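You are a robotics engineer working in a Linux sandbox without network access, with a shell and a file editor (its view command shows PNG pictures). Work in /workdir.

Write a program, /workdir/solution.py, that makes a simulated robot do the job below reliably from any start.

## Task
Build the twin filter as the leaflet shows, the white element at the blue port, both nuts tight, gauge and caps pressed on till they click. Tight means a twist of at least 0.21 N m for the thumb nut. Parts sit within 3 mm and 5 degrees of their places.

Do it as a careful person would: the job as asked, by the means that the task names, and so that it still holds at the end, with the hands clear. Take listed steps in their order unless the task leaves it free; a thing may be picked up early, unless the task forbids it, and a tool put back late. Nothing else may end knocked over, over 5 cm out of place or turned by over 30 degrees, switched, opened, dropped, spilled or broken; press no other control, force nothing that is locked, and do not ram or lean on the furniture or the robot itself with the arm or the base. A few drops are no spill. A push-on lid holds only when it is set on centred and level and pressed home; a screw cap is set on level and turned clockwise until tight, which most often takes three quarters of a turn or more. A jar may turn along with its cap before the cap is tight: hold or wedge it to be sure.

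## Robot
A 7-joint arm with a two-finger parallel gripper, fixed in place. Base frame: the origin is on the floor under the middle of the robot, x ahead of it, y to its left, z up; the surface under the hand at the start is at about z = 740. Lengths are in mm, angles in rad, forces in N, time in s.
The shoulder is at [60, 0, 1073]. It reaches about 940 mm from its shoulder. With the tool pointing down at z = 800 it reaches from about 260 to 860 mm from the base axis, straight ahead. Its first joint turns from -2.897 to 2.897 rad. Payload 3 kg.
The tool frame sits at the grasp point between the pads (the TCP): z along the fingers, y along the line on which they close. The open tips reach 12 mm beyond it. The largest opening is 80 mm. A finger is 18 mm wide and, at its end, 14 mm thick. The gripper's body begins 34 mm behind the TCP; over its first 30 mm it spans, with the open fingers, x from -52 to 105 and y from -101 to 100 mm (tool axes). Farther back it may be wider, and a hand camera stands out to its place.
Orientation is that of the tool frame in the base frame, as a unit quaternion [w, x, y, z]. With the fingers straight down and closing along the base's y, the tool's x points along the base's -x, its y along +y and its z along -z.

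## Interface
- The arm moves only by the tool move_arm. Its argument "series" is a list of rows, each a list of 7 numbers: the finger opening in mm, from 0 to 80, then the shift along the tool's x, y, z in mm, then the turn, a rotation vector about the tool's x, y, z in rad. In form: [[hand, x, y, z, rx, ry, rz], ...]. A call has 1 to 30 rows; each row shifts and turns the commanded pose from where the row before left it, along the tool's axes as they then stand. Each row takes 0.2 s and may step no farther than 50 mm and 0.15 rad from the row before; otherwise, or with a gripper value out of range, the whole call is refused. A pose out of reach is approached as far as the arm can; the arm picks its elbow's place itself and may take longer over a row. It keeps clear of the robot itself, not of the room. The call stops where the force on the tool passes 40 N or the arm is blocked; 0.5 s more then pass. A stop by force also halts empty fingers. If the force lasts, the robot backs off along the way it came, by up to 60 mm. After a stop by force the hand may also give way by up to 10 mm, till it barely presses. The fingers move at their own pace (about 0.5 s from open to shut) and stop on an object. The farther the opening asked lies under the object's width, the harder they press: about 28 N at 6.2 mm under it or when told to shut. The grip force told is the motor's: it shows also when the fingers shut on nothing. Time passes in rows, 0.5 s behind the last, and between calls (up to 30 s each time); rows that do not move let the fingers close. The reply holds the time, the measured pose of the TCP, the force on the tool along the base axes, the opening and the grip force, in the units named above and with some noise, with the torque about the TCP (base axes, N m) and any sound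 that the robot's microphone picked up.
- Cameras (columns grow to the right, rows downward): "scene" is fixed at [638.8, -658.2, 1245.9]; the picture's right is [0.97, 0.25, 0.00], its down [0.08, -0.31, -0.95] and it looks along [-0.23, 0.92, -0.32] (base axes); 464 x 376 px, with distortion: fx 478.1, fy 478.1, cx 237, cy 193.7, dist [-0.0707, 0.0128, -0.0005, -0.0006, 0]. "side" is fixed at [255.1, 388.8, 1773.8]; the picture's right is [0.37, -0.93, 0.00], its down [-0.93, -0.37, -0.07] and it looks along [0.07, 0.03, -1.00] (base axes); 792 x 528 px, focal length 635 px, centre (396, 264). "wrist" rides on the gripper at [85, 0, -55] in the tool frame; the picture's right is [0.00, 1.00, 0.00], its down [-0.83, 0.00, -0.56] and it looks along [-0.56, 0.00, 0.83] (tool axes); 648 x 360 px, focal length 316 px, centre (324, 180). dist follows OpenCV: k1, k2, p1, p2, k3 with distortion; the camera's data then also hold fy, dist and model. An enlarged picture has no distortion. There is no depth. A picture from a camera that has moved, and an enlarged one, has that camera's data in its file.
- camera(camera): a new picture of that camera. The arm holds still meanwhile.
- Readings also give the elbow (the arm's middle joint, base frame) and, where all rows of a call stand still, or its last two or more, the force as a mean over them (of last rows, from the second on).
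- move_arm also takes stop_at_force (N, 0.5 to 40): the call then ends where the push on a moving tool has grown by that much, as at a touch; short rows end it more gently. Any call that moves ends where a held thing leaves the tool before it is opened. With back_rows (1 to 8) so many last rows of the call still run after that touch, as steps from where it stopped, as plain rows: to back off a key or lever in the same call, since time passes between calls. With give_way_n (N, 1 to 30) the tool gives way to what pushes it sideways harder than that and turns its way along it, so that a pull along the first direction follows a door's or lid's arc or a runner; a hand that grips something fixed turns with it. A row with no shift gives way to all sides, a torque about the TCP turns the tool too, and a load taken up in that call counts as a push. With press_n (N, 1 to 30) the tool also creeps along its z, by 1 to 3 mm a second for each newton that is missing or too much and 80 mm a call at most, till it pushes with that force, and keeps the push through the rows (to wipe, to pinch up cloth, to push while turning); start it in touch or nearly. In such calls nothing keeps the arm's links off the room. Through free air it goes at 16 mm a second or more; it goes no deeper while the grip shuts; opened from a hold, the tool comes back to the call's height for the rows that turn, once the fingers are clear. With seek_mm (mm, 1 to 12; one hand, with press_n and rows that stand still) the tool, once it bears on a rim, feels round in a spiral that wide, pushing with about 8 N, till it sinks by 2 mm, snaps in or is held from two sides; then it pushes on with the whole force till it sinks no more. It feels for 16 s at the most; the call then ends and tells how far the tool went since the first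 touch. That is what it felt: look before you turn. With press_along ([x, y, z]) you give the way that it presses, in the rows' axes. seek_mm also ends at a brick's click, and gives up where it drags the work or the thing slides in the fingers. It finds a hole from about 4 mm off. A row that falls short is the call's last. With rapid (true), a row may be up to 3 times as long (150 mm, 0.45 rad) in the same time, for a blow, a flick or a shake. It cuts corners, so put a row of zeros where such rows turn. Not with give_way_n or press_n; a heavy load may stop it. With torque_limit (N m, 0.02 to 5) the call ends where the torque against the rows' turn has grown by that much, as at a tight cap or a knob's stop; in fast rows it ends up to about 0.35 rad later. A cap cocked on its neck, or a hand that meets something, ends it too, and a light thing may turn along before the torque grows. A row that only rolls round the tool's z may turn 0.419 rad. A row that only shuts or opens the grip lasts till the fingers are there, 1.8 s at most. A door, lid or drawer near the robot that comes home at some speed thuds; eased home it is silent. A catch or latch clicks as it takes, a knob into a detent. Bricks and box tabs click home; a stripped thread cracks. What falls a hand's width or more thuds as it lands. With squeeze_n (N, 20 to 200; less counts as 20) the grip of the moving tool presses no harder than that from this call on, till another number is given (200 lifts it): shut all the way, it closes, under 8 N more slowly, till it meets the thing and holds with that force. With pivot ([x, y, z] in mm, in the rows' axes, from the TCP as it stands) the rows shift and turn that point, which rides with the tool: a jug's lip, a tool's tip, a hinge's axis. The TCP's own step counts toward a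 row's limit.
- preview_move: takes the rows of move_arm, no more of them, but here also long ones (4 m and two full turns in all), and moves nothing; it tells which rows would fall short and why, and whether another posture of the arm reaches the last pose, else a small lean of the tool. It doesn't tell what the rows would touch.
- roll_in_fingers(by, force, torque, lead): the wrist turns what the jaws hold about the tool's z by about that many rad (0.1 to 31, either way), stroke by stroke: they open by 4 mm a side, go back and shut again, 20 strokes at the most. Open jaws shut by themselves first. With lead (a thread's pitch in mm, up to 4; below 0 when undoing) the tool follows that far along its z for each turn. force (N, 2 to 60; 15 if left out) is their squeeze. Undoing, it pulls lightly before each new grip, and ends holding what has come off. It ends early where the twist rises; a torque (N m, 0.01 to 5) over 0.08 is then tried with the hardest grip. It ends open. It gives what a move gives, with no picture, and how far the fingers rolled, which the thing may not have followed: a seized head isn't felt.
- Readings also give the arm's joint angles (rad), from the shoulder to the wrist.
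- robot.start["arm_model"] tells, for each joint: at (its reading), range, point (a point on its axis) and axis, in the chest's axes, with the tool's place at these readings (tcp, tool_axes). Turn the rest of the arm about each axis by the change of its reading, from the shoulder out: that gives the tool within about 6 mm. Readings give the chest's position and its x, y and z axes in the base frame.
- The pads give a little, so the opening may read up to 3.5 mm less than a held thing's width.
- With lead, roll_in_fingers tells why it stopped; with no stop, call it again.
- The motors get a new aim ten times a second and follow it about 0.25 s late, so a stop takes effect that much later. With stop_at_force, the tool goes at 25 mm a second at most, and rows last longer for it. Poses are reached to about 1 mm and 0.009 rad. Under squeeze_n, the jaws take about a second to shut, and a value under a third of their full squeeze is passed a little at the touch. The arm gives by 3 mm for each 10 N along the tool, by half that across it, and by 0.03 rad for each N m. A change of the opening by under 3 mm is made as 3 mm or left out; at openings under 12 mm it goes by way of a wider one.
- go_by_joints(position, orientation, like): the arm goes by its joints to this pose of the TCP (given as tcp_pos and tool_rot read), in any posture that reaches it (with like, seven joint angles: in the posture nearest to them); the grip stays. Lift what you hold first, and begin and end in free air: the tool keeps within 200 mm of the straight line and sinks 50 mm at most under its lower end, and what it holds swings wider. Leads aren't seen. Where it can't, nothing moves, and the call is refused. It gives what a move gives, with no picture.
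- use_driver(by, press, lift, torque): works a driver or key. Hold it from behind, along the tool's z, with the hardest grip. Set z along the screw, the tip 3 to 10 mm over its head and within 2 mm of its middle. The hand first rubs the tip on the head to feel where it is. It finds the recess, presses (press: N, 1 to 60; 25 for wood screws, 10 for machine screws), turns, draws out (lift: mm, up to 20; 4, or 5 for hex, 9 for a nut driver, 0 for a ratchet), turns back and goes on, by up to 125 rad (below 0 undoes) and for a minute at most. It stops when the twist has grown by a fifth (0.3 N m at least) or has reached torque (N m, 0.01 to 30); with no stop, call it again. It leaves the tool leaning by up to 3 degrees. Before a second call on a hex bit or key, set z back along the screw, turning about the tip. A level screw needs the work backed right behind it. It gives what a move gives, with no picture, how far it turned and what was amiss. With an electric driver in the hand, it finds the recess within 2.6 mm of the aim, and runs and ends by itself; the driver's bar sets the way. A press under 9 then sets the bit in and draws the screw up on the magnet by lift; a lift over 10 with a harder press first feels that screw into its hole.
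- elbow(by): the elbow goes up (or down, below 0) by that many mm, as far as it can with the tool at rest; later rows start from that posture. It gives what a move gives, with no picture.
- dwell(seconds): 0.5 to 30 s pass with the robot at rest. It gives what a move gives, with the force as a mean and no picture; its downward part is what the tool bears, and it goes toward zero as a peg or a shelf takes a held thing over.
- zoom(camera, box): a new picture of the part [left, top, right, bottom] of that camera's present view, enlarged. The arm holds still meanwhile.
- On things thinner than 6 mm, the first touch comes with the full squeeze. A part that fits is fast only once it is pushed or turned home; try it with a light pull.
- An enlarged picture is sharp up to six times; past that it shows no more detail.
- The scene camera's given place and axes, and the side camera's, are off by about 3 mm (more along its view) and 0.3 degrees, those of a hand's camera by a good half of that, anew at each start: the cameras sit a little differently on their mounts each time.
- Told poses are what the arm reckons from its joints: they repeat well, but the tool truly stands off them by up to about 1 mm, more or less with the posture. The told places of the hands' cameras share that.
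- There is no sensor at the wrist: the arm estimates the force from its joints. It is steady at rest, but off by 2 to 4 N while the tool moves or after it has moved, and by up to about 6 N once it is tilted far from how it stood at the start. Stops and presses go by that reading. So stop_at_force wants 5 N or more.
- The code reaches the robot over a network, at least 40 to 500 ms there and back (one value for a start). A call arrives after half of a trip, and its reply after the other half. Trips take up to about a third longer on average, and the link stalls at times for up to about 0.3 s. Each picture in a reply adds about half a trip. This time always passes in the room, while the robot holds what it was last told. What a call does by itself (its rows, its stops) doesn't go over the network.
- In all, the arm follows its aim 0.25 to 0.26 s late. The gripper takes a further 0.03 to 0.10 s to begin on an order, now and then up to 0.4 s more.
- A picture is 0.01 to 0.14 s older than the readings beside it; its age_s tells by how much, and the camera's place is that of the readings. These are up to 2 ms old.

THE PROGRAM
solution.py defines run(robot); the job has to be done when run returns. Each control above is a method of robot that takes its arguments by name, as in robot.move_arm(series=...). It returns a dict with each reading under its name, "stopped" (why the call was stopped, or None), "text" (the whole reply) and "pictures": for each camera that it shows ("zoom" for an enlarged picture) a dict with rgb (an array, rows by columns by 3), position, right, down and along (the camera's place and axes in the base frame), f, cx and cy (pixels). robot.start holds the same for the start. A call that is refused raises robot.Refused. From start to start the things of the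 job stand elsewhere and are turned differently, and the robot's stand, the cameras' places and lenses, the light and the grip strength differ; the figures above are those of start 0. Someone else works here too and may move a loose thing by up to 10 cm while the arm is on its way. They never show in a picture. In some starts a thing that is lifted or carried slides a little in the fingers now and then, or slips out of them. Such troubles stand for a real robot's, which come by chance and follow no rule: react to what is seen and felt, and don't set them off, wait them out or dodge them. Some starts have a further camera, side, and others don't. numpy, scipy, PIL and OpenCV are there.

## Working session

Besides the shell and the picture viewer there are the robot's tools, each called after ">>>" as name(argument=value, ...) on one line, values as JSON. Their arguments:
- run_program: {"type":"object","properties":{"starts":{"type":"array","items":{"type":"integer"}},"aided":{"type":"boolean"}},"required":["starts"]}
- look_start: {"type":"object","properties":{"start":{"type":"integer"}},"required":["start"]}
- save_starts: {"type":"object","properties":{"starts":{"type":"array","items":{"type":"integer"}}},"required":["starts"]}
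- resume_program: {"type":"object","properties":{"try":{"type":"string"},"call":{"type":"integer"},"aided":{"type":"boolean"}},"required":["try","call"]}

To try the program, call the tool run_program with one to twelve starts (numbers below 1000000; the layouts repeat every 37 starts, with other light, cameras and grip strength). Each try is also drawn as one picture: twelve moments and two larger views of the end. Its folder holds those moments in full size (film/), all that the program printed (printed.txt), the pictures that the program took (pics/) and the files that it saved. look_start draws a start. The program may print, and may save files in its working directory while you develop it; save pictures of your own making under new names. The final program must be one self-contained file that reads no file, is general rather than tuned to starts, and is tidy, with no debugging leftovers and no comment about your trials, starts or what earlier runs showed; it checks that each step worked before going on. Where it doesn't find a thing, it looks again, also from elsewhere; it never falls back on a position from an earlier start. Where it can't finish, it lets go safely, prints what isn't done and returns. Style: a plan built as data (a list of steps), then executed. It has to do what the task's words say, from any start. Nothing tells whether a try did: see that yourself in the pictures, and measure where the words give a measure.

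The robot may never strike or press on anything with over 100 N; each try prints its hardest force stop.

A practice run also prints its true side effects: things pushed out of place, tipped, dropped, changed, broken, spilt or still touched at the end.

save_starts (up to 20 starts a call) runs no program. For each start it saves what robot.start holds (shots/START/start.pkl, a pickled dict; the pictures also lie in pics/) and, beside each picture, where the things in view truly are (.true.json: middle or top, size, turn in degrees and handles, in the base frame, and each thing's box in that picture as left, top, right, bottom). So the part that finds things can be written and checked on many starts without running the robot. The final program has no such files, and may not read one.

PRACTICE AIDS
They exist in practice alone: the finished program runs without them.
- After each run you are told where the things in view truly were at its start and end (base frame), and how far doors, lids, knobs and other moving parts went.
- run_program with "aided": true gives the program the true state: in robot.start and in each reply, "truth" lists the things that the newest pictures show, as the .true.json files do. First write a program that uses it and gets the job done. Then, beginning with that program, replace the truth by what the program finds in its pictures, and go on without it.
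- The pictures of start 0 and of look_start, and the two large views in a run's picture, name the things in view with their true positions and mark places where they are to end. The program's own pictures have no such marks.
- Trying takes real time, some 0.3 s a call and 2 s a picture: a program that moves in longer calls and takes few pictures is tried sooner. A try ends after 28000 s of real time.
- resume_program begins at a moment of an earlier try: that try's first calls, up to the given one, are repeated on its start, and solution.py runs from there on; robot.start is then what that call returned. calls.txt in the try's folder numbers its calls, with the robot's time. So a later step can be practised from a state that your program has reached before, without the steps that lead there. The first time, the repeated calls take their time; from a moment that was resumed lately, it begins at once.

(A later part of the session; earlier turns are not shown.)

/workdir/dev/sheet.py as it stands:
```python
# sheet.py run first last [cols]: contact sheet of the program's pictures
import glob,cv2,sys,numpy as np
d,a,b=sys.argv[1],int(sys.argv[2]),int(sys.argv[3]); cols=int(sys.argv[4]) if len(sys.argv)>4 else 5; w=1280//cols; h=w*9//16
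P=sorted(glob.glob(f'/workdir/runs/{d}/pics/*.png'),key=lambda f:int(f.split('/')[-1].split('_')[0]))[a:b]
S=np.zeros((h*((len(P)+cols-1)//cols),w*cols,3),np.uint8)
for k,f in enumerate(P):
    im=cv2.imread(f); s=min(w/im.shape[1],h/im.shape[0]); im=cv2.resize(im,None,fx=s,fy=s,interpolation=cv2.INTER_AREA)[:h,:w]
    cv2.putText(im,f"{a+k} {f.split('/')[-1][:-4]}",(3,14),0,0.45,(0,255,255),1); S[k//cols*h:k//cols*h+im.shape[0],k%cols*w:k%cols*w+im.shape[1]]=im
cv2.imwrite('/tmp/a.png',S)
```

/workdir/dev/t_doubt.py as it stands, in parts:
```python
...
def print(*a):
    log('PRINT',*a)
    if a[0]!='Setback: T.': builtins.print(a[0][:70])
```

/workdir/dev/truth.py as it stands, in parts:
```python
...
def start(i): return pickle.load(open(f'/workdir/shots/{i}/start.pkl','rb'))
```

>>> run_program(starts=[4101,4441], aided=true)

```text
start 4101: the program ran to its end; ended at 831 s after 357 calls; force stops 0; side effects: none; picture: runs/037_start4101/film.png
truly, at the start (base frame, mm): filter manifold middle [266.0, 363.0, 802.0], turned -52.0 degrees; seal ring middle [342.0, 470.0, 755.0], turned -48.0 degrees; support core middle [113.0, 677.0, 767.0], turned 107.0 degrees; white filter element middle [462.0, 103.0, 767.0], turned -26.0 degrees; polished tube middle [-26.0, 528.0, 775.0], turned -9.0 degrees; tube lid middle [-113.0, 577.0, 748.0], turned -142.0 degrees; seal ring middle [395.0, 412.0, 755.0], turned -48.0 degrees; support core middle [492.0, 271.0, 767.0], turned 76.0 degrees; black filter element middle [46.0, 447.0, 767.0], turned -17.0 degrees; polished tube middle [655.0, 160.0, 775.0], turned 44.0 degrees; tube lid middle [610.0, 372.0, 748.0], turned -118.0 degrees; thumb nut middle [223.0, 593.0, 749.0], turned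 -157.0 degrees; blue port cap middle [333.0, 556.0, 751.0], turned -121.0 degrees; thumb nut middle [516.0, 382.0, 749.0], turned 14.0 degrees; red port cap middle [412.0, 237.0, 751.0], turned 32.0 degrees; pressure gauge middle [570.0, 129.0, 756.0], turned 166.0 degrees
truly, at the end (base frame, mm): filter manifold middle [265.0, 362.0, 802.0], turned -53.0 degrees; seal ring middle [242.0, 413.0, 768.0], turned -108.0 degrees; white filter element middle [242.0, 413.0, 805.0], turned 26.0 degrees; polished tube middle [241.0, 413.0, 805.0], turned -41.0 degrees; tube lid middle [241.0, 414.0, 841.0], turned 178.0 degrees; seal ring middle [308.0, 326.0, 768.0], turned -153.0 degrees; support core middle [242.0, 413.0, 805.0], turned 107.0 degrees; black filter element middle [307.0, 327.0, 805.0], turned -58.0 degrees; polished tube middle [308.0, 325.0, 805.0], turned 79.0 degrees; tube lid middle [308.0, 326.0, 841.0], turned -100.0 degrees; thumb nut middle [241.0, 413.0, 857.0], turned 129.0 degrees; blue port cap middle [203.0, 463.0, 782.0], turned -137.0 degrees; thumb nut middle [308.0, 326.0, 857.0], turned -92.0 degrees; red port cap middle [346.0, 276.0, 782.0], turned -79.0 degrees; pressure gauge middle [241.0, 344.0, 788.0], turned -126.0 degrees; seal rest middle [364.0, 445.0, 746.0], turned -48.0 degrees

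start 4441: the program ran to its end; ended at 906 s after 370 calls; force stops 0; side effects: none; picture: runs/037_start4441/film.png
truly, at the start (base frame, mm): filter manifold middle [284.0, 460.0, 802.0], turned 174.0 degrees; seal ring middle [404.0, 646.0, 755.0], turned -64.0 degrees; support core middle [231.0, 659.0, 767.0], turned 110.0 degrees; white filter element middle [453.0, 367.0, 767.0], turned 122.0 degrees; polished tube middle [37.0, 780.0, 775.0], turned -127.0 degrees; tube lid middle [94.0, 595.0, 748.0], turned -169.0 degrees; seal ring middle [438.0, 576.0, 755.0], turned -64.0 degrees; support core middle [623.0, 234.0, 767.0], turned 161.0 degrees; black filter element middle [123.0, 716.0, 767.0], turned -100.0 degrees; polished tube middle [504.0, 288.0, 775.0], turned -65.0 degrees; tube lid middle [375.0, 249.0, 748.0], turned 118.0 degrees; thumb nut middle [196.0, 747.0, 749.0], turned 116.0 degrees; blue port cap middle [358.0, 713.0, 751.0], turned 47.0 degrees; thumb nut middle [553.0, 376.0, 749.0], turned 113.0 degrees; red port cap middle [545.0, 521.0, 751.0], turned 98.0 degrees; pressure gauge middle [632.0, 357.0, 756.0], turned 162.0 degrees
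truly, at the end (base frame, mm): filter manifold middle [284.0, 460.0, 802.0], turned 174.0 degrees; seal ring middle [227.0, 454.0, 768.0], turned -111.0 degrees; support core middle [337.0, 442.0, 805.0], turned 86.0 degrees; white filter element middle [337.0, 443.0, 805.0], turned 139.0 degrees; polished tube middle [228.0, 454.0, 805.0], turned -151.0 degrees; tube lid middle [337.0, 443.0, 841.0], turned 163.0 degrees; seal ring middle [337.0, 442.0, 768.0], turned -76.0 degrees; support core middle [228.0, 454.0, 805.0], turned -152.0 degrees; black filter element middle [228.0, 455.0, 805.0], turned -116.0 degrees; polished tube middle [338.0, 443.0, 805.0], turned -41.0 degrees; tube lid middle [228.0, 454.0, 841.0], turned 149.0 degrees; thumb nut middle [228.0, 453.0, 857.0], turned 46.0 degrees; blue port cap middle [400.0, 436.0, 782.0], turned -107.0 degrees; thumb nut middle [337.0, 442.0, 857.0], turned 73.0 degrees; red port cap middle [165.0, 460.0, 782.0], turned -78.0 degrees; pressure gauge middle [287.0, 490.0, 788.0], turned -58.0 degrees
```

```bash
cd /workdir; python dev/sheet.py 036_start4441 74 94 4; cat > solution.py <<'E'
def run(robot):
    print(robot.start["text"][:1200])
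E
awk '$1>=160 && $1<=175' runs/036_start4441/calls.txt; echo; awk '{d=$2-p; p=$2; printf "%s:%s:%.1f ", $1, substr($4,1,1), d}' runs/036_start4101/calls.txt
```

```text
160 267.6 s move_arm
161 269.1 s move_arm
162 270.0 s move_arm
163 270.3 s zoom
164 271.6 s move_arm
165 271.8 s zoom
166 277.6 s move_arm
167 277.9 s zoom
168 279.4 s move_arm
169 279.7 s zoom
170 282.8 s move_arm
171 284.2 s move_arm
172 285.5 s move_arm
173 287.3 s move_arm
174 292.0 s move_arm
175 294.5 s move_arm

1:m:5.1 2:m:1.6 3:c:0.1 4:m:1.7 5:c:0.1 6:m:2.5 7:c:0.1 8:m:1.8 9:c:0.1 10:m:1.7 11:c:0.1 12:m:6.1 13:c:0.0 14:m:1.7 15:c:0.1 16:m:8.2 17:z:0.1 18:z:0.1 19:z:0.2 20:z:0.1 21:z:0.1 22:m:3.2 23:z:0.1 24:z:0.1 25:z:0.2 26:z:0.1 27:m:3.2 28:z:0.1 29:z:0.2 30:z:0.1 31:z:0.1 32:z:0.2 33:m:3.8 34:z:0.1 35:z:0.1 36:z:0.2 37:z:0.1 38:m:29.1 39:m:1.6 40:z:0.1 41:m:1.9 42:z:0.1 43:m:0.8 44:m:2.0 45:m:1.2 46:z:0.1 47:m:5.4 48:z:0.0 49:z:0.2 50:m:1.4 51:m:4.2 52:m:1.4 53:m:1.2 54:m:1.6 55:m:2.0 56:z:0.0 57:m:0.9 58:z:0.1 59:m:1.8 60:m:5.0 61:m:2.0 62:m:1.6 63:m:1.0 64:z:0.0 65:m:1.1 66:z:0.1 67:m:1.8 68:m:5.0 69:m:2.1 70:m:1.6 71:m:1.0 72:z:0.1 73:m:1.0 74:z:0.1 75:m:1.6 76:m:5.0 77:m:2.4 78:m:1.6 79:m:1.0 80:z:0.1 81:m:0.8 82:z:0.1 83:m:3.1 84:z:0.1 85:m:1.9 86:z:0.1 87:m:0.9 88:m:2.0 89:m:1.2 90:z:0.1 91:m:6.2 92:z:0.1 93:z:0.2 94:m:1.3 95:m:4.2 96:m:1.6 97:m:1.2 98:m:1.6 99:m:2.0 100:z:0.1 101:m:0.9 102:z:0.1 103:m:0.9 104:m:0.9 105:z:0.1 106:m:1.0 107:z:0.1 108:m:4.1 109:z:0.1 110:m:1.8 111:z:0.0 112:m:1.8 113:m:1.2 114:z:0.1 115:m:5.1 116:z:0.1 117:z:0.3 118:m:1.3 119:m:4.0 120:m:2.2 121:m:1.2 122:m:1.2 123:m:1.0 124:z:0.1 125:m:1.0 126:z:0.1 127:m:4.6 128:z:0.1 129:m:1.7 130:z:0.1 131:m:1.8 132:m:1.2 133:z:0.1 134:m:5.4 135:z:0.1 136:z:0.4 137:m:1.3 138:m:4.0 139:m:1.9 140:m:1.2 141:m:1.2 142:m:1.0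 143:z:0.0 144:m:1.3 145:z:0.1 146:m:4.7 147:z:0.1 148:m:1.7 149:z:0.1 150:m:1.8 151:m:1.7 152:z:0.1 153:m:6.1 154:z:0.1 155:z:0.4 156:z:0.2 157:m:1.4 158:m:4.1 159:m:1.8 160:m:1.2 161:m:1.2 162:m:1.0 163:z:0.1 164:m:0.8 165:z:0.1 166:m:4.3 167:z:0.1 168:m:1.7 169:z:0.1 170:m:1.8 171:m:1.1 172:z:0.1 173:m:4.8 174:z:0.1 175:z:0.4 176:z:0.2 177:m:1.3 178:m:4.0 179:m:1.8 180:m:1.2 181:m:1.2 182:m:1.0 183:z:0.1 184:m:1.0 185:z:0.1 186:m:6.2 187:z:0.0 188:m:1.3 189:z:0.2 190:m:1.9 191:m:0.9 192:z:0.1 193:m:4.7 194:z:0.1 195:z:0.4 196:z:0.2 197:m:1.3 198:m:4.2 199:m:2.0 200:m:1.2 201:m:1.3 202:m:0.8 203:z:0.1 204:m:1.0 205:z:0.1 206:m:5.8 207:z:0.1 208:m:1.5 209:z:0.1 210:m:2.0 211:m:1.2 212:z:0.0 213:m:6.0 214:z:0.0 215:z:0.4 216:z:0.2 217:m:1.3 218:m:4.2 219:m:2.2 220:m:1.2 221:m:1.2 222:m:0.8 223:z:0.0 224:m:1.1 225:z:0.1 226:m:5.4 227:z:0.1 228:m:1.7 229:z:0.1 230:m:1.5 231:m:1.2 232:z:0.1 233:m:5.5 234:z:0.1 235:z:0.3 236:z:0.2 237:m:1.3 238:m:1.8 239:m:2.0 240:m:1.0 241:m:1.2 242:m:0.9 243:z:0.1 244:m:0.9 245:z:0.1 246:m:5.4 247:z:0.1 248:m:1.7 249:z:0.1 250:m:1.6 251:m:1.2 252:z:0.1 253:m:6.4 254:z:0.1 255:z:0.3 256:z:0.2 257:m:1.3 258:m:1.8 259:m:2.0 260:m:1.2 261:m:1.2 262:m:0.8 263:z:0.1 264:m:1.1 265:z:0.1 266:m:4.8 267:z:0.0 268:m:1.9 269:z:0.1 270:m:1.9 271:m:1.2 272:z:0.1 273:m:4.9 274:z:0.1 275:z:0.3 276:z:0.2 277:m:1.3 278:m:0.8 279:m:1.9 280:r:60.6 281:r:59.6 282:r:44.5 283:m:1.0 284:m:1.0 285:m:0.7 286:z:0.3 287:m:1.0 288:z:0.1 289:m:3.7 290:z:0.2 291:m:1.9 292:z:0.1 293:m:1.8 294:m:1.2 295:z:0.1 296:m:4.5 297:z:0.0 298:z:0.3 299:z:0.3 300:m:1.3 301:m:0.8 302:m:1.8 303:r:60.9 304:r:60.6 305:r:44.1 306:m:1.0 307:m:1.0 308:m:1.0 309:z:0.0 310:m:1.1 311:z:0.1 312:m:4.3 313:z:0.1 314:m:1.7 315:z:0.1 316:m:1.7 317:m:1.2 318:z:0.1 319:m:6.9 320:z:0.1 321:z:0.3 322:m:2.1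 323:m:1.1 324:m:1.2 325:m:2.2 326:m:1.7 327:m:1.3 328:m:0.8 329:m:1.0 330:z:0.1 331:m:0.9 332:z:0.0 333:m:3.6 334:z:0.1 335:m:1.9 336:z:0.1 337:m:1.8 338:m:1.2 339:z:0.1 340:m:3.6 341:z:0.1 342:z:0.3 343:m:1.9 344:m:1.1 345:m:2.0 346:m:2.2 347:m:1.6 348:m:1.6 349:m:0.8 350:m:0.8 351:z:0.1 352:m:1.1 353:z:0.0 354:m:4.3 355:z:0.0 356:m:1.9 357:z:0.1 358:m:1.8 359:m:1.2 360:z:0.1 361:m:5.2 362:z:0.2 363:z:0.2 364:m:2.0 365:m:1.1 366:m:2.1 367:m:2.2 368:m:1.6 369:m:1.6 370:m:0.8 371:m:0.8 372:z:0.1 373:m:1.2 374:z:0.1 375:m:1.5 376:m:1.0 
```

View /tmp/a.png

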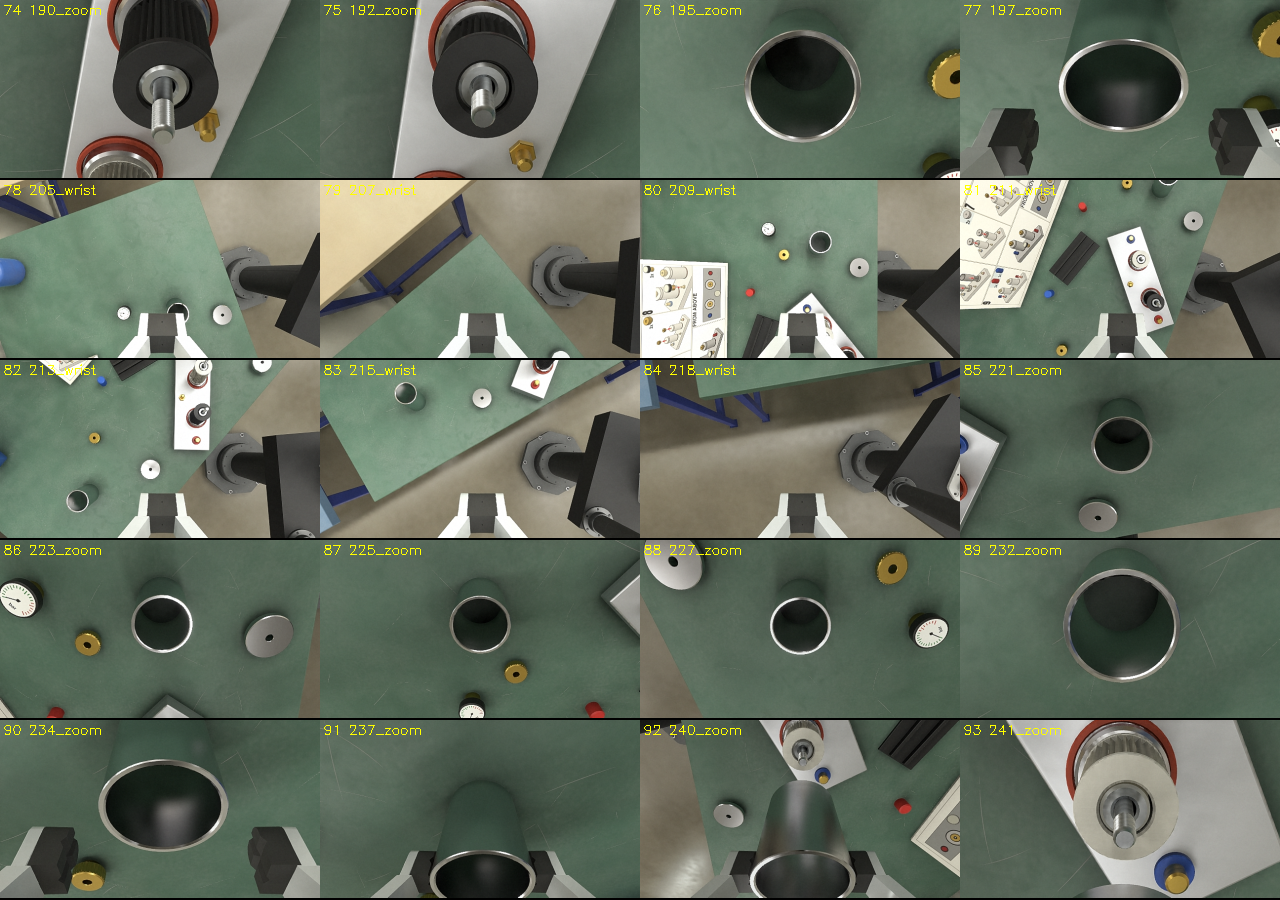

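>>> resume_program(try="036_start4441", call=170)

```text
start 4441: the program ran to its end; ended at 283 s after 0 calls; force stops 0; side effects: none; picture: runs/038_start4441/film.png
truly, at the start (base frame, mm): filter manifold middle [284.0, 460.0, 802.0], turned 174.0 degrees; seal ring middle [404.0, 646.0, 755.0], turned -64.0 degrees; support core middle [231.0, 659.0, 767.0], turned 110.0 degrees; white filter element middle [453.0, 367.0, 767.0], turned 122.0 degrees; polished tube middle [37.0, 780.0, 775.0], turned -127.0 degrees; tube lid middle [94.0, 595.0, 748.0], turned -169.0 degrees; seal ring middle [438.0, 576.0, 755.0], turned -64.0 degrees; support core middle [623.0, 234.0, 767.0], turned 161.0 degrees; black filter element middle [123.0, 716.0, 767.0], turned -100.0 degrees; polished tube middle [504.0, 288.0, 775.0], turned -65.0 degrees; tube lid middle [375.0, 249.0, 748.0], turned 118.0 degrees; thumb nut middle [196.0, 747.0, 749.0], turned 116.0 degrees; blue port cap middle [358.0, 713.0, 751.0], turned 47.0 degrees; thumb nut middle [553.0, 376.0, 749.0], turned 113.0 degrees; red port cap middle [545.0, 521.0, 751.0], turned 98.0 degrees; pressure gauge middle [632.0, 357.0, 756.0], turned 162.0 degrees
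truly, at the end (base frame, mm): filter manifold middle [284.0, 460.0, 802.0], turned 174.0 degrees; seal ring middle [228.0, 454.0, 768.0], turned -108.0 degrees; support core middle [337.0, 443.0, 805.0], turned 91.0 degrees; white filter element middle [338.0, 444.0, 805.0], turned 139.0 degrees; polished tube middle [37.0, 780.0, 775.0], turned -127.0 degrees; tube lid middle [94.0, 595.0, 748.0], turned -169.0 degrees; seal ring middle [337.0, 442.0, 768.0], turned -65.0 degrees; support core middle [229.0, 455.0, 805.0], turned -152.0 degrees; black filter element middle [229.0, 455.0, 805.0], turned -116.0 degrees; polished tube middle [504.0, 288.0, 775.0], turned -65.0 degrees; tube lid middle [375.0, 249.0, 748.0], turned 118.0 degrees; thumb nut middle [196.0, 747.0, 749.0], turned 116.0 degrees; blue port cap middle [358.0, 713.0, 751.0], turned 47.0 degrees; thumb nut middle [553.0, 376.0, 749.0], turned 113.0 degrees; red port cap middle [545.0, 521.0, 751.0], turned 98.0 degrees; pressure gauge middle [632.0, 357.0, 756.0], turned 162.0 degrees
t: 282.8
tcp_pos: [504.6, 287.8, 804.5]
tool_rot: [-0.002, 0.206, 0.978, 0.0]
wrist_force: [-0.2, -0.2, 0.3]
ft_torque: [0.06, 0.04, 0.13]
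finger_gap: 68.1
grasp_force: 0.1
joint angles: [0.159, 0.466, 0.377, 2.269, -0.37, 0.464, 1.248]
elbow: [263.1, 63.0, 1321.0]
joints allow a turn about the tool's z of: [1.745, -5.411]
chest position: [-0.1, 0.2, 1072.8]
chest axes: [[1.0, 0.0, 0.0], [0.0, 1.0, 0.0], [0.0, 0.0, 1.0]]
```

>>> resume_program(try="036_start4441", call=171)

```text
start 4441: the program ran to its end; ended at 284 s after 0 calls; force stops 1, the hardest at 40 N; side effects: tf tube1 is still touched; picture: runs/039_start4441/film.png
truly, at the start (base frame, mm): filter manifold middle [284.0, 460.0, 802.0], turned 174.0 degrees; seal ring middle [404.0, 646.0, 755.0], turned -64.0 degrees; support core middle [231.0, 659.0, 767.0], turned 110.0 degrees; white filter element middle [453.0, 367.0, 767.0], turned 122.0 degrees; polished tube middle [37.0, 780.0, 775.0], turned -127.0 degrees; tube lid middle [94.0, 595.0, 748.0], turned -169.0 degrees; seal ring middle [438.0, 576.0, 755.0], turned -64.0 degrees; support core middle [623.0, 234.0, 767.0], turned 161.0 degrees; black filter element middle [123.0, 716.0, 767.0], turned -100.0 degrees; polished tube middle [504.0, 288.0, 775.0], turned -65.0 degrees; tube lid middle [375.0, 249.0, 748.0], turned 118.0 degrees; thumb nut middle [196.0, 747.0, 749.0], turned 116.0 degrees; blue port cap middle [358.0, 713.0, 751.0], turned 47.0 degrees; thumb nut middle [553.0, 376.0, 749.0], turned 113.0 degrees; red port cap middle [545.0, 521.0, 751.0], turned 98.0 degrees; pressure gauge middle [632.0, 357.0, 756.0], turned 162.0 degrees
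truly, at the end (base frame, mm): filter manifold middle [284.0, 460.0, 802.0], turned 174.0 degrees; seal ring middle [228.0, 454.0, 768.0], turned -108.0 degrees; support core middle [337.0, 443.0, 805.0], turned 91.0 degrees; white filter element middle [338.0, 444.0, 805.0], turned 139.0 degrees; polished tube middle [37.0, 780.0, 775.0], turned -127.0 degrees; tube lid middle [94.0, 595.0, 748.0], turned -169.0 degrees; seal ring middle [337.0, 442.0, 768.0], turned -65.0 degrees; support core middle [229.0, 455.0, 805.0], turned -152.0 degrees; black filter element middle [229.0, 455.0, 805.0], turned -116.0 degrees; polished tube middle [503.0, 285.0, 775.0], turned -65.0 degrees; tube lid middle [375.0, 249.0, 748.0], turned 118.0 degrees; thumb nut middle [196.0, 747.0, 749.0], turned 116.0 degrees; blue port cap middle [358.0, 713.0, 751.0], turned 47.0 degrees; thumb nut middle [553.0, 376.0, 749.0], turned 113.0 degrees; red port cap middle [545.0, 521.0, 751.0], turned 98.0 degrees; pressure gauge middle [632.0, 357.0, 756.0], turned 162.0 degrees
t: 284.2
tcp_pos: [504.5, 287.8, 804.8]
tool_rot: [-0.002, 0.206, 0.978, 0.0]
wrist_force: [-0.3, -0.8, -0.2]
mean force: [-0.33, -0.28, 1.04]
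ft_torque: [0.1, -0.01, 0.08]
finger_gap: 65.7
grasp_force: 0.2
joint angles: [0.159, 0.466, 0.377, 2.267, -0.37, 0.468, 1.248]
elbow: [263.1, 62.9, 1320.9]
joints allow a turn about the tool's z of: [1.745, -5.411]
chest position: [-0.1, 0.2, 1072.8]
chest axes: [[1.0, 0.0, 0.0], [0.0, 1.0, 0.0], [0.0, 0.0, 1.0]]
stops so far: 1, the hardest at 40 N
stopped in row 1: the force on the tool passed its limit at 40 N (the readings are from after the stop); the commanded pose is now the measured one
```

```bash
cd /workdir; python dev/sheet.py 036_start4101 28 48 4
```

```text
(no output)
```

View /tmp/a.png

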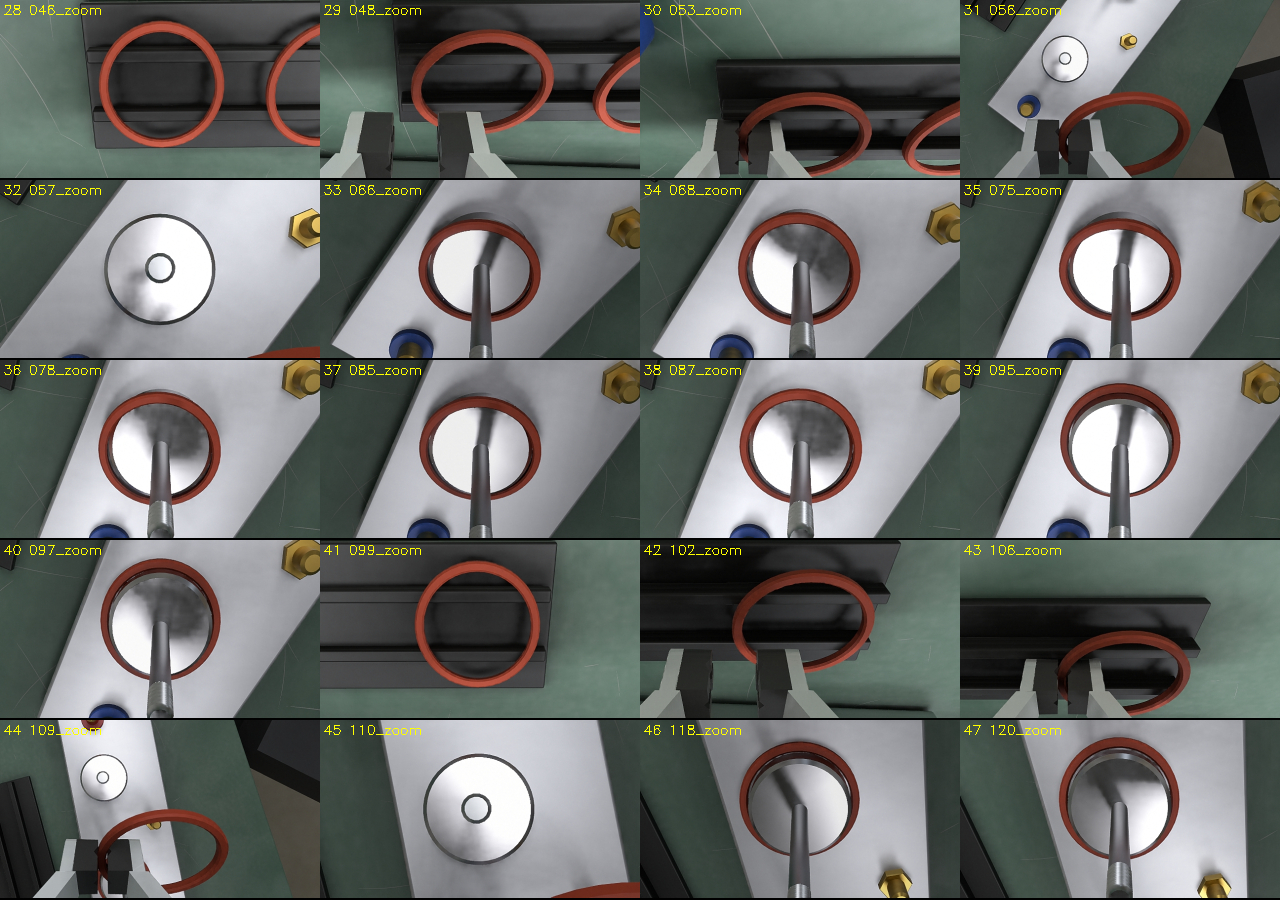

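>>> resume_program(try="036_start4101", call=82)

```text
start 4101: the program ran to its end; ended at 137 s after 0 calls; force stops 0; side effects: none; picture: runs/040_start4101/film.png
truly, at the start (base frame, mm): filter manifold middle [266.0, 363.0, 802.0], turned -52.0 degrees; seal ring middle [342.0, 470.0, 755.0], turned -48.0 degrees; support core middle [113.0, 677.0, 767.0], turned 107.0 degrees; white filter element middle [462.0, 103.0, 767.0], turned -26.0 degrees; polished tube middle [-26.0, 528.0, 775.0], turned -9.0 degrees; tube lid middle [-113.0, 577.0, 748.0], turned -142.0 degrees; seal ring middle [395.0, 412.0, 755.0], turned -48.0 degrees; support core middle [492.0, 271.0, 767.0], turned 76.0 degrees; black filter element middle [46.0, 447.0, 767.0], turned -17.0 degrees; polished tube middle [655.0, 160.0, 775.0], turned 44.0 degrees; tube lid middle [610.0, 372.0, 748.0], turned -118.0 degrees; thumb nut middle [223.0, 593.0, 749.0], turned -157.0 degrees; blue port cap middle [333.0, 556.0, 751.0], turned -121.0 degrees; thumb nut middle [516.0, 382.0, 749.0], turned 14.0 degrees; red port cap middle [412.0, 237.0, 751.0], turned 32.0 degrees; pressure gauge middle [570.0, 129.0, 756.0], turned 166.0 degrees
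truly, at the end (base frame, mm): filter manifold middle [266.0, 363.0, 802.0], turned -52.0 degrees; seal ring middle [241.0, 414.0, 768.0], turned -104.0 degrees; support core middle [113.0, 677.0, 767.0], turned 107.0 degrees; white filter element middle [462.0, 103.0, 767.0], turned -26.0 degrees; polished tube middle [-26.0, 528.0, 775.0], turned -9.0 degrees; tube lid middle [-113.0, 577.0, 748.0], turned -142.0 degrees; seal ring middle [394.0, 413.0, 755.0], turned -48.0 degrees; support core middle [492.0, 271.0, 767.0], turned 76.0 degrees; black filter element middle [46.0, 447.0, 767.0], turned -17.0 degrees; polished tube middle [655.0, 160.0, 775.0], turned 44.0 degrees; tube lid middle [610.0, 372.0, 748.0], turned -118.0 degrees; thumb nut middle [223.0, 593.0, 749.0], turned -157.0 degrees; blue port cap middle [333.0, 556.0, 751.0], turned -121.0 degrees; thumb nut middle [516.0, 382.0, 749.0], turned 14.0 degrees; red port cap middle [412.0, 237.0, 751.0], turned 32.0 degrees; pressure gauge middle [570.0, 129.0, 756.0], turned 166.0 degrees
2.59 times; it has an f, cx and cy of its own
```

>>> resume_program(try="036_start4101", call=191)

```text
start 4101: the program ran to its end; ended at 289 s after 0 calls; force stops 0; side effects: tf tube0 is still touched; picture: runs/041_start4101/film.png
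truly, at the start (base frame, mm): filter manifold middle [266.0, 363.0, 802.0], turned -52.0 degrees; seal ring middle [342.0, 470.0, 755.0], turned -48.0 degrees; support core middle [113.0, 677.0, 767.0], turned 107.0 degrees; white filter element middle [462.0, 103.0, 767.0], turned -26.0 degrees; polished tube middle [-26.0, 528.0, 775.0], turned -9.0 degrees; tube lid middle [-113.0, 577.0, 748.0], turned -142.0 degrees; seal ring middle [395.0, 412.0, 755.0], turned -48.0 degrees; support core middle [492.0, 271.0, 767.0], turned 76.0 degrees; black filter element middle [46.0, 447.0, 767.0], turned -17.0 degrees; polished tube middle [655.0, 160.0, 775.0], turned 44.0 degrees; tube lid middle [610.0, 372.0, 748.0], turned -118.0 degrees; thumb nut middle [223.0, 593.0, 749.0], turned -157.0 degrees; blue port cap middle [333.0, 556.0, 751.0], turned -121.0 degrees; thumb nut middle [516.0, 382.0, 749.0], turned 14.0 degrees; red port cap middle [412.0, 237.0, 751.0], turned 32.0 degrees; pressure gauge middle [570.0, 129.0, 756.0], turned 166.0 degrees
truly, at the end (base frame, mm): filter manifold middle [266.0, 363.0, 802.0], turned -52.0 degrees; seal ring middle [241.0, 414.0, 768.0], turned -104.0 degrees; white filter element middle [241.0, 413.0, 805.0], turned 25.0 degrees; polished tube middle [-26.0, 529.0, 775.0], turned -9.0 degrees; tube lid middle [-113.0, 577.0, 748.0], turned -142.0 degrees; seal ring middle [309.0, 326.0, 768.0], turned -155.0 degrees; support core middle [241.0, 414.0, 805.0], turned 119.0 degrees; black filter element middle [308.0, 328.0, 805.0], turned -58.0 degrees; polished tube middle [655.0, 160.0, 775.0], turned 44.0 degrees; tube lid middle [610.0, 372.0, 748.0], turned -118.0 degrees; thumb nut middle [223.0, 593.0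, 749.0], turned -157.0 degrees; blue port cap middle [333.0, 556.0, 751.0], turned -121.0 degrees; thumb nut middle [516.0, 382.0, 749.0], turned 14.0 degrees; red port cap middle [412.0, 237.0, 751.0], turned 32.0 degrees; pressure gauge middle [570.0, 129.0, 756.0], turned 166.0 degrees; seal rest middle [365.0, 444.0, 746.0], turned -48.0 degrees
t: 289.3
tcp_pos: [-26.2, 529.1, 804.8]
tool_rot: [-0.001, 0.943, -0.334, 0.001]
wrist_force: [-0.3, 0.3, -0.3]
mean force: [-0.31, 0.28, -0.23]
ft_torque: [0.12, 0.18, 0.16]
finger_gap: 54.9
grasp_force: 28.1
joint angles: [1.133, 0.527, 0.552, 2.231, -0.564, 0.52, -0.335]
elbow: [114.1, 217.1, 1310.9]
joints allow a turn about the tool's z of: [3.316, -3.665]
chest position: [0.1, -0.0, 1073.2]
chest axes: [[1.0, 0.0, 0.0], [0.0, 1.0, 0.0], [0.0, 0.0, 1.0]]
```

```bash
cd /workdir; ls runs/037_start4101; grep -n "HIGH" -B8 -A3 runs/037_start4101/log.txt | cut -c1-200 | head -70; for d in runs/03[056]_*; do n=$(python - "$d" <<'E'
import sys
L=[l.split() for l in open(sys.argv[1]+'/calls.txt') if l.strip()]
print(len(L))
E
); echo -n "$d:$n "; done
```

```text
calls.txt
film
film.png
fits.pkl
log.txt
pics
printed.txt
solution.py
12-  77.9   att r/twist/lean [478.4    1.71   0.6 ] room 12.5
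13-  82.6    fit see_held (27, 2) d [-1.8 -0.5  0.4] tilt 0.000 share 0.79
14-  82.6   held [-0.51 26.8   4.5 ] lean -0.00 top z 897.0 truth d [0.11 0.42] z [877.0, 913.0] tilt 34
15-  82.6    fit find (22.5, 0) d [-0.2  0.2  0. ] tilt 0.000 share 0.86
16-  88.5    #51 move {'stop_at_force': 9} [238.  442.6 799.6] F [0.8, 1.4, -0.1] gap 4.5  
17-  90.0    #52 move {'stop_at_force': 9} [240.5 443.2 793.2] F [0.8, 1.4, 0.4] gap 4.5  
18-  91.2    #53 move  [240.5 443.2 793.2] F [0.7, 1.4, 0.4] gap 13.3  
19-  95.8    fit high_side (27, 2) d [ 0.3 -0.3  0. ] tilt 0.000 share 0.77
20:  95.8   HIGH None truth d [ 1.05 -0.54] z [766.0, 770.0] tilt 0
21-  98.6    fit on_site (27, 2) d [ 0.7 -0.2 -2.2] tilt 0.000 share 0.78
22-  98.6   SITE seal ring 1.8 truth d [ 1.05 -0.54] z [766.0, 770.0] tilt 0
23-  98.6 STEP #63 seal ring stud at the red port [0.836, -0.028, 0.38, 2.564, 0.016, 0.6, -1.672]
--
31- 107.8   att r/twist/lean [436.54   1.14   0.6 ] room 12.1
32- 114.3    fit see_held (27, 2) d [-1.6  0.  -0.5] tilt -0.007 share 0.79
33- 114.3   held [ 0.45 26.8   4.75] lean 0.00 top z 896.8 truth d [-0.68  1.05] z [878.0, 914.0] tilt 35
34- 114.3    fit find (22.5, 0) d [0.4 0.  0. ] tilt 0.000 share 0.91
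35- 120.1    #76 move {'stop_at_force': 9} [328.5 349.3 799.3] F [1.3, -0.7, -1.2] gap 4.5  
36- 121.7    #77 move {'stop_at_force': 9} [327.9 346.8 792.4] F [2.1, -0.4, -0.3] gap 4.5  
37- 123.0    #78 move  [327.9 346.9 792.5] F [2.1, -0.4, -0.3] gap 13.3  
38- 127.4    fit high_side (27, 2) d [-0.5  0.5  0. ] tilt 0.000 share 0.79
39: 127.4   HIGH None truth d [ 0.26 -0.6 ] z [766.0, 770.0] tilt 0
40- 130.4    fit on_site (27, 2) d [-0.3  0.3 -3. ] tilt 0.000 share 0.81
41- 130.4   SITE seal ring 1.0 truth d [ 0.26 -0.6 ] z [766.0, 770.0] tilt 0
42- 130.4 STEP #88 support core stud at the blue port [0.84, -0.091, 0.14, 2.642, 0.016, 0.59, -1.068]
runs/030_start20:372 runs/030_start21:370 runs/030_start22:384 runs/030_start23:547 runs/030_start24:369 runs/030_start25:356 runs/030_start26:499 runs/030_start27:411 runs/030_start28:475 runs/030_start29:394 runs/035_start20:372 runs/035_start26:441 runs/036_start30:356 runs/036_start31:357 runs/036_start32:398 runs/036_start33:476 runs/036_start34:381 runs/036_start35:385 runs/036_start36:505 runs/036_start4101:376 runs/036_start4213:368 runs/036_start4327:385 runs/036_start4441:402 runs/036_start4555:376 
```

>>> resume_program(try="036_start4101", call=311)

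```text
start 4101: the program ran to its end; ended at 602 s after 0 calls; force stops 0; side effects: none; picture: runs/042_start4101/film.png
truly, at the start (base frame, mm): filter manifold middle [266.0, 363.0, 802.0], turned -52.0 degrees; seal ring middle [342.0, 470.0, 755.0], turned -48.0 degrees; support core middle [113.0, 677.0, 767.0], turned 107.0 degrees; white filter element middle [462.0, 103.0, 767.0], turned -26.0 degrees; polished tube middle [-26.0, 528.0, 775.0], turned -9.0 degrees; tube lid middle [-113.0, 577.0, 748.0], turned -142.0 degrees; seal ring middle [395.0, 412.0, 755.0], turned -48.0 degrees; support core middle [492.0, 271.0, 767.0], turned 76.0 degrees; black filter element middle [46.0, 447.0, 767.0], turned -17.0 degrees; polished tube middle [655.0, 160.0, 775.0], turned 44.0 degrees; tube lid middle [610.0, 372.0, 748.0], turned -118.0 degrees; thumb nut middle [223.0, 593.0, 749.0], turned -157.0 degrees; blue port cap middle [333.0, 556.0, 751.0], turned -121.0 degrees; thumb nut middle [516.0, 382.0, 749.0], turned 14.0 degrees; red port cap middle [412.0, 237.0, 751.0], turned 32.0 degrees; pressure gauge middle [570.0, 129.0, 756.0], turned 166.0 degrees
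truly, at the end (base frame, mm): filter manifold middle [265.0, 363.0, 802.0], turned -52.0 degrees; seal ring middle [241.0, 414.0, 768.0], turned -108.0 degrees; support core middle [308.0, 328.0, 805.0], turned 77.0 degrees; white filter element middle [241.0, 414.0, 805.0], turned 26.0 degrees; polished tube middle [241.0, 413.0, 805.0], turned -53.0 degrees; tube lid middle [309.0, 327.0, 841.0], turned 164.0 degrees; seal ring middle [309.0, 327.0, 768.0], turned -155.0 degrees; support core middle [241.0, 414.0, 805.0], turned 119.0 degrees; black filter element middle [308.0, 328.0, 805.0], turned -57.0 degrees; polished tube middle [309.0, 327.0, 805.0], turned 80.0 degrees; tube lid middle [242.0, 414.0, 841.0], turned -98.0 degrees; thumb nut middle [271.0, 633.0, 748.0], turned 67.0 degrees; blue port cap middle [333.0, 556.0, 751.0], turned -121.0 degrees; thumb nut middle [241.0, 414.0, 857.0], turned -30.0 degrees; red port cap middle [412.0, 237.0, 751.0], turned 32.0 degrees; pressure gauge middle [570.0, 129.0, 756.0], turned 166.0 degrees
2.06 times; it has an f, cx and cy of its own
```

>>> resume_program(try="036_start4101", call=376)

```text
start 4101: the program ran to its end; ended at 688 s after 0 calls; force stops 0; side effects: none; picture: runs/043_start4101/film.png
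truly, at the start (base frame, mm): filter manifold middle [266.0, 363.0, 802.0], turned -52.0 degrees; seal ring middle [342.0, 470.0, 755.0], turned -48.0 degrees; support core middle [113.0, 677.0, 767.0], turned 107.0 degrees; white filter element middle [462.0, 103.0, 767.0], turned -26.0 degrees; polished tube middle [-26.0, 528.0, 775.0], turned -9.0 degrees; tube lid middle [-113.0, 577.0, 748.0], turned -142.0 degrees; seal ring middle [395.0, 412.0, 755.0], turned -48.0 degrees; support core middle [492.0, 271.0, 767.0], turned 76.0 degrees; black filter element middle [46.0, 447.0, 767.0], turned -17.0 degrees; polished tube middle [655.0, 160.0, 775.0], turned 44.0 degrees; tube lid middle [610.0, 372.0, 748.0], turned -118.0 degrees; thumb nut middle [223.0, 593.0, 749.0], turned -157.0 degrees; blue port cap middle [333.0, 556.0, 751.0], turned -121.0 degrees; thumb nut middle [516.0, 382.0, 749.0], turned 14.0 degrees; red port cap middle [412.0, 237.0, 751.0], turned 32.0 degrees; pressure gauge middle [570.0, 129.0, 756.0], turned 166.0 degrees
truly, at the end (base frame, mm): filter manifold middle [265.0, 363.0, 802.0], turned -52.0 degrees; seal ring middle [241.0, 414.0, 768.0], turned -108.0 degrees; polished tube middle [241.0, 413.0, 805.0], turned -53.0 degrees; tube lid middle [309.0, 327.0, 841.0], turned 164.0 degrees; seal ring middle [309.0, 327.0, 768.0], turned -155.0 degrees; polished tube middle [309.0, 327.0, 805.0], turned 80.0 degrees; tube lid middle [242.0, 414.0, 841.0], turned -98.0 degrees; thumb nut middle [271.0, 633.0, 748.0], turned 67.0 degrees; blue port cap middle [333.0, 556.0, 751.0], turned -121.0 degrees; thumb nut middle [241.0, 414.0, 857.0], turned -30.0 degrees; red port cap middle [412.0, 237.0, 751.0], turned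 32.0 degrees; pressure gauge middle [570.0, 129.0, 756.0], turned 166.0 degrees; seal rest middle [365.0, 444.0, 746.0], turned -48.0 degrees; leaflet middle [453.0, 714.0, 873.0], turned -44.0 degrees
t: 688.0
tcp_pos: [230.0, 518.7, 957.4]
tool_rot: [-0.002, -0.629, 0.777, -0.004]
wrist_force: [0.0, 0.0, -0.7]
ft_torque: [0.24, -0.08, 0.09]
finger_gap: 38.1
grasp_force: 0.0
joint angles: [1.145, 0.145, 0.112, 2.199, -0.028, 0.808, -0.086]
elbow: [103.9, 119.2, 1374.0]
joints allow a turn about the tool's z of: [2.094, -3.491]
chest position: [0.1, -0.0, 1073.2]
chest axes: [[1.0, 0.0, 0.0], [0.0, 1.0, 0.0], [0.0, 0.0, 1.0]]
```

```bash
cd /workdir; grep -l "passed its limit\|force on the tool" runs/*/log.txt 2>/dev/null | head -20; grep -h "passed its limit\|the force on the tool" runs/*/log.txt | cut -c1-200 | head -30; python dev/sheet.py 036_start4101 74 134 6
```

```text
runs/005_start0/log.txt
runs/008_start0/log.txt
runs/011_start5/log.txt
runs/012_start8/log.txt
runs/014_start11/log.txt
runs/015_start0/log.txt
runs/015_start14/log.txt
runs/015_start3/log.txt
runs/015_start5/log.txt
runs/016_start1/log.txt
runs/016_start14/log.txt
runs/016_start5/log.txt
runs/016_start7/log.txt
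runs/017_start0/log.txt
runs/017_start1/log.txt
runs/017_start7/log.txt
runs/018_start11/log.txt
runs/018_start14/log.txt
runs/018_start3/log.txt
runs/018_start5/log.txt
put t 49.9 p [449.8 165.9 787. ] F [-2.2, 3.1, 3.8] T [-0.48, -0.53, -0.04] gap 19.6 gf 27.2 stop stopped in row 1: the force on the tool changed by as much as was asked; the commanded pose now lies o
put t 79.4 p [439.2 272.4 786.1] F [-1.4, 0.6, 3.5] T [-0.23, -0.37, 0.09] gap 41.6 gf 28.3 stop stopped in row 1: the force on the tool changed by as much as was asked; the commanded pose now lies on
put t 110.3 p [547.2 301.8 802.7] F [-2.1, 2.0, 2.8] T [-0.33, -0.42, 0.07] gap 55.5 gf 27.7 stop stopped in row 1: the force on the tool changed by as much as was asked; the commanded pose now lies o
put t 144.3 p [302.7 222.1 753.2] F [0.2, 2.5, 1.4] T [-0.36, -0.23, -0.08] gap 53.8 gf 27.5 stop stopped in row 1: the force on the tool changed by as much as was asked; the commanded pose now lies o
put t 180.0 p [589.2 430.8 754.7] F [-1.4, 1.5, 1.6] T [-0.29, -0.38, 0.06] gap 27.5 gf 28.1 stop stopped in row 1: the force on the tool changed by as much as was asked; the commanded pose now lies o
put t 217.4 p [366.  650.1 757.1] F [-0.6, 0.3, 1.4] T [-0.12, -0.13, 0.07] gap 20.3 gf 27.7 stop stopped in row 1: the force on the tool changed by as much as was asked; the commanded pose now lies o
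put t 251.1 p [635.2 474.6 767. ] F [-2.0, 1.3, 1.6] T [-0.31, -0.43, 0.05] gap 36.8 gf 27.9 stop stopped in row 1: the force on the tool changed by as much as was asked; the commanded pose now lies o
low t 35.0 [254.2 486.2 841.3] F [-3.7, 1.0, 0.9] Tz 0.01 gap 4.4 28.2 stopped in row 4: the force on the tool passed its limit at 40 N (the readings are from after the stop); the commanded pose is no
palm t 36.6 [253.4 485.8 828.9] F [-7.0, 2.7, 2.4] Tz -0.1 gap 4.4 27.8 stopped in row 1: the force on the tool changed by as much as was asked; the commanded pose now lies on the row's line, as far a
low t 52.6 [382.2 378.5 848.5] F [-0.3, 1.3, 1.7] Tz -0.07 gap 4.1 27.8 stopped in row 4: the force on the tool passed its limit at 40 N (the readings are from after the stop); the commanded pose is n
palm t 53.7 [382.3 378.6 848.5] F [0.0, 1.9, -0.7] Tz -0.05 gap 4.1 28.2 stopped in row 1: the force on the tool changed by as much as was asked; the commanded pose now lies on the row's line, as far 
 down t 71.3 [281.  470.5 830.9] F [2.6, 2.9, 2.9] Tz -0.05 gap 19.3 27.8 stopped in row 10: the force on the tool changed by as much as was asked; the commanded pose now lies on the row's line, as fa
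 down t 89.4 [357.9 392.2 831.4] F [-0.4, -1.2, 3.1] Tz 0.15 gap 19.3 27.8 stopped in row 10: the force on the tool changed by as much as was asked; the commanded pose now lies on the row's line, as f
 down t 104.7 [279.7 470.8 886.4] F [-3.0, 0.0, 2.6] Tz 0.02 gap 41.3 28.0 stopped in row 5: the force on the tool changed by as much as was asked; the commanded pose now lies on the row's line, as fa
 down t 122.2 [357.9 392.9 830.1] F [-1.1, 2.5, 2.0] Tz -0.02 gap 40.8 28.0 stopped in row 10: the force on the tool changed by as much as was asked; the commanded pose now lies on the row's line, as 
 down t 138.5 [279.2 470.  843.9] F [-1.2, 2.1, 2.0] Tz -0.09 gap 55.8 28.1 stopped in row 11: the force on the tool changed by as much as was asked; the commanded pose now lies on the row's line, as 
 down t 156.1 [357.6 392.5 833.1] F [-0.8, 0.1, 5.7] Tz 0.01 gap 55.5 28.2 stopped in row 11: the force on the tool changed by as much as was asked; the commanded pose now lies on the row's line, as f
 down t 171.2 [280.  469.9 877.1] F [3.7, 0.2, 0.3] Tz -0.02 gap 55.5 28.0 stopped in row 2: the force on the tool changed by as much as was asked; the commanded pose now lies on the row's line, as fa
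 down t 185.2 [358.2 392.2 875.3] F [-0.4, 0.1, 1.7] Tz 0.1 gap 53.9 27.8 stopped in row 2: the force on the tool changed by as much as was asked; the commanded pose now lies on the row's line, as far
 down t 198.3 [279.5 470.8 877.5] F [-1.7, 1.4, 2.2] Tz 0.06 gap 29.5 28.6 stopped in row 2: the force on the tool changed by as much as was asked; the commanded pose now lies on the row's line, as fa
 down t 525.9 [359.1 392.2 872.2] F [0.2, 0.0, 3.6] Tz 0.02 gap 27.5 28.1 stopped in row 3: the force on the tool changed by as much as was asked; the commanded pose now lies on the row's line, as far
 down t 705.9 [290.  401.4 804.4] F [-1.9, -0.5, 4.2] Tz -0.02 gap 36.8 27.8 stopped in row 3: the force on the tool changed by as much as was asked; the commanded pose now lies on the row's line, as 
 down t 725.4 [237.4 515.1 789.2] F [2.1, 3.2, -0.2] Tz -0.03 gap 20.3 28.5 stopped in row 3: the force on the tool changed by as much as was asked; the commanded pose now lies on the row's line, as f
 down t 744.8 [402.9 347.5 801.9] F [-1.2, 0.9, 2.7] Tz 0.06 gap 20.1 27.7 stopped in row 2: the force on the tool changed by as much as was asked; the commanded pose now lies on the row's line, as fa
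  70.2    #43 move {'stop_at_force': 5} [619.1  39.3 765.3] F [-0.8, 0.8, 2.8] gap 15.8 stopped in row 6: the force on the tool changed by as much as was asked; the commanded pose now lies on the row'
  82.9    #53 move {'stop_at_force': 9} [530.3 162.7 821.8] F [-2.2, -0.1, 4.6] gap 4.2 stopped in row 11: the force on the tool changed by as much as was asked; the commanded pose now lies on the row
  80.0    #45 move {'stop_at_force': 5} [ 473.5 -412.1  765.4] F [-0.4, -0.8, 1.7] gap 15.9 stopped in row 6: the force on the tool changed by as much as was asked; the commanded pose now lies on the 
  75.7    #45 move {'stop_at_force': 5} [622.5 -37.6 765.3] F [1.0, 1.2, -0.1] gap 16.0 stopped in row 7: the force on the tool changed by 
 145.2    #96 move {'stop_at_force': 9} [280.8 469.8 830. ] F [-2.1, 0.9, 2.9] gap 19.3 stopped in row 13: the force on the tool changed b 
 172.0    #117 move {'stop_at_force': 9} [357.2 393.3 831.5] F [1.1, 0.4, 1.6] gap 19.3 stopped in row 13: the force on the tool changed b 
```

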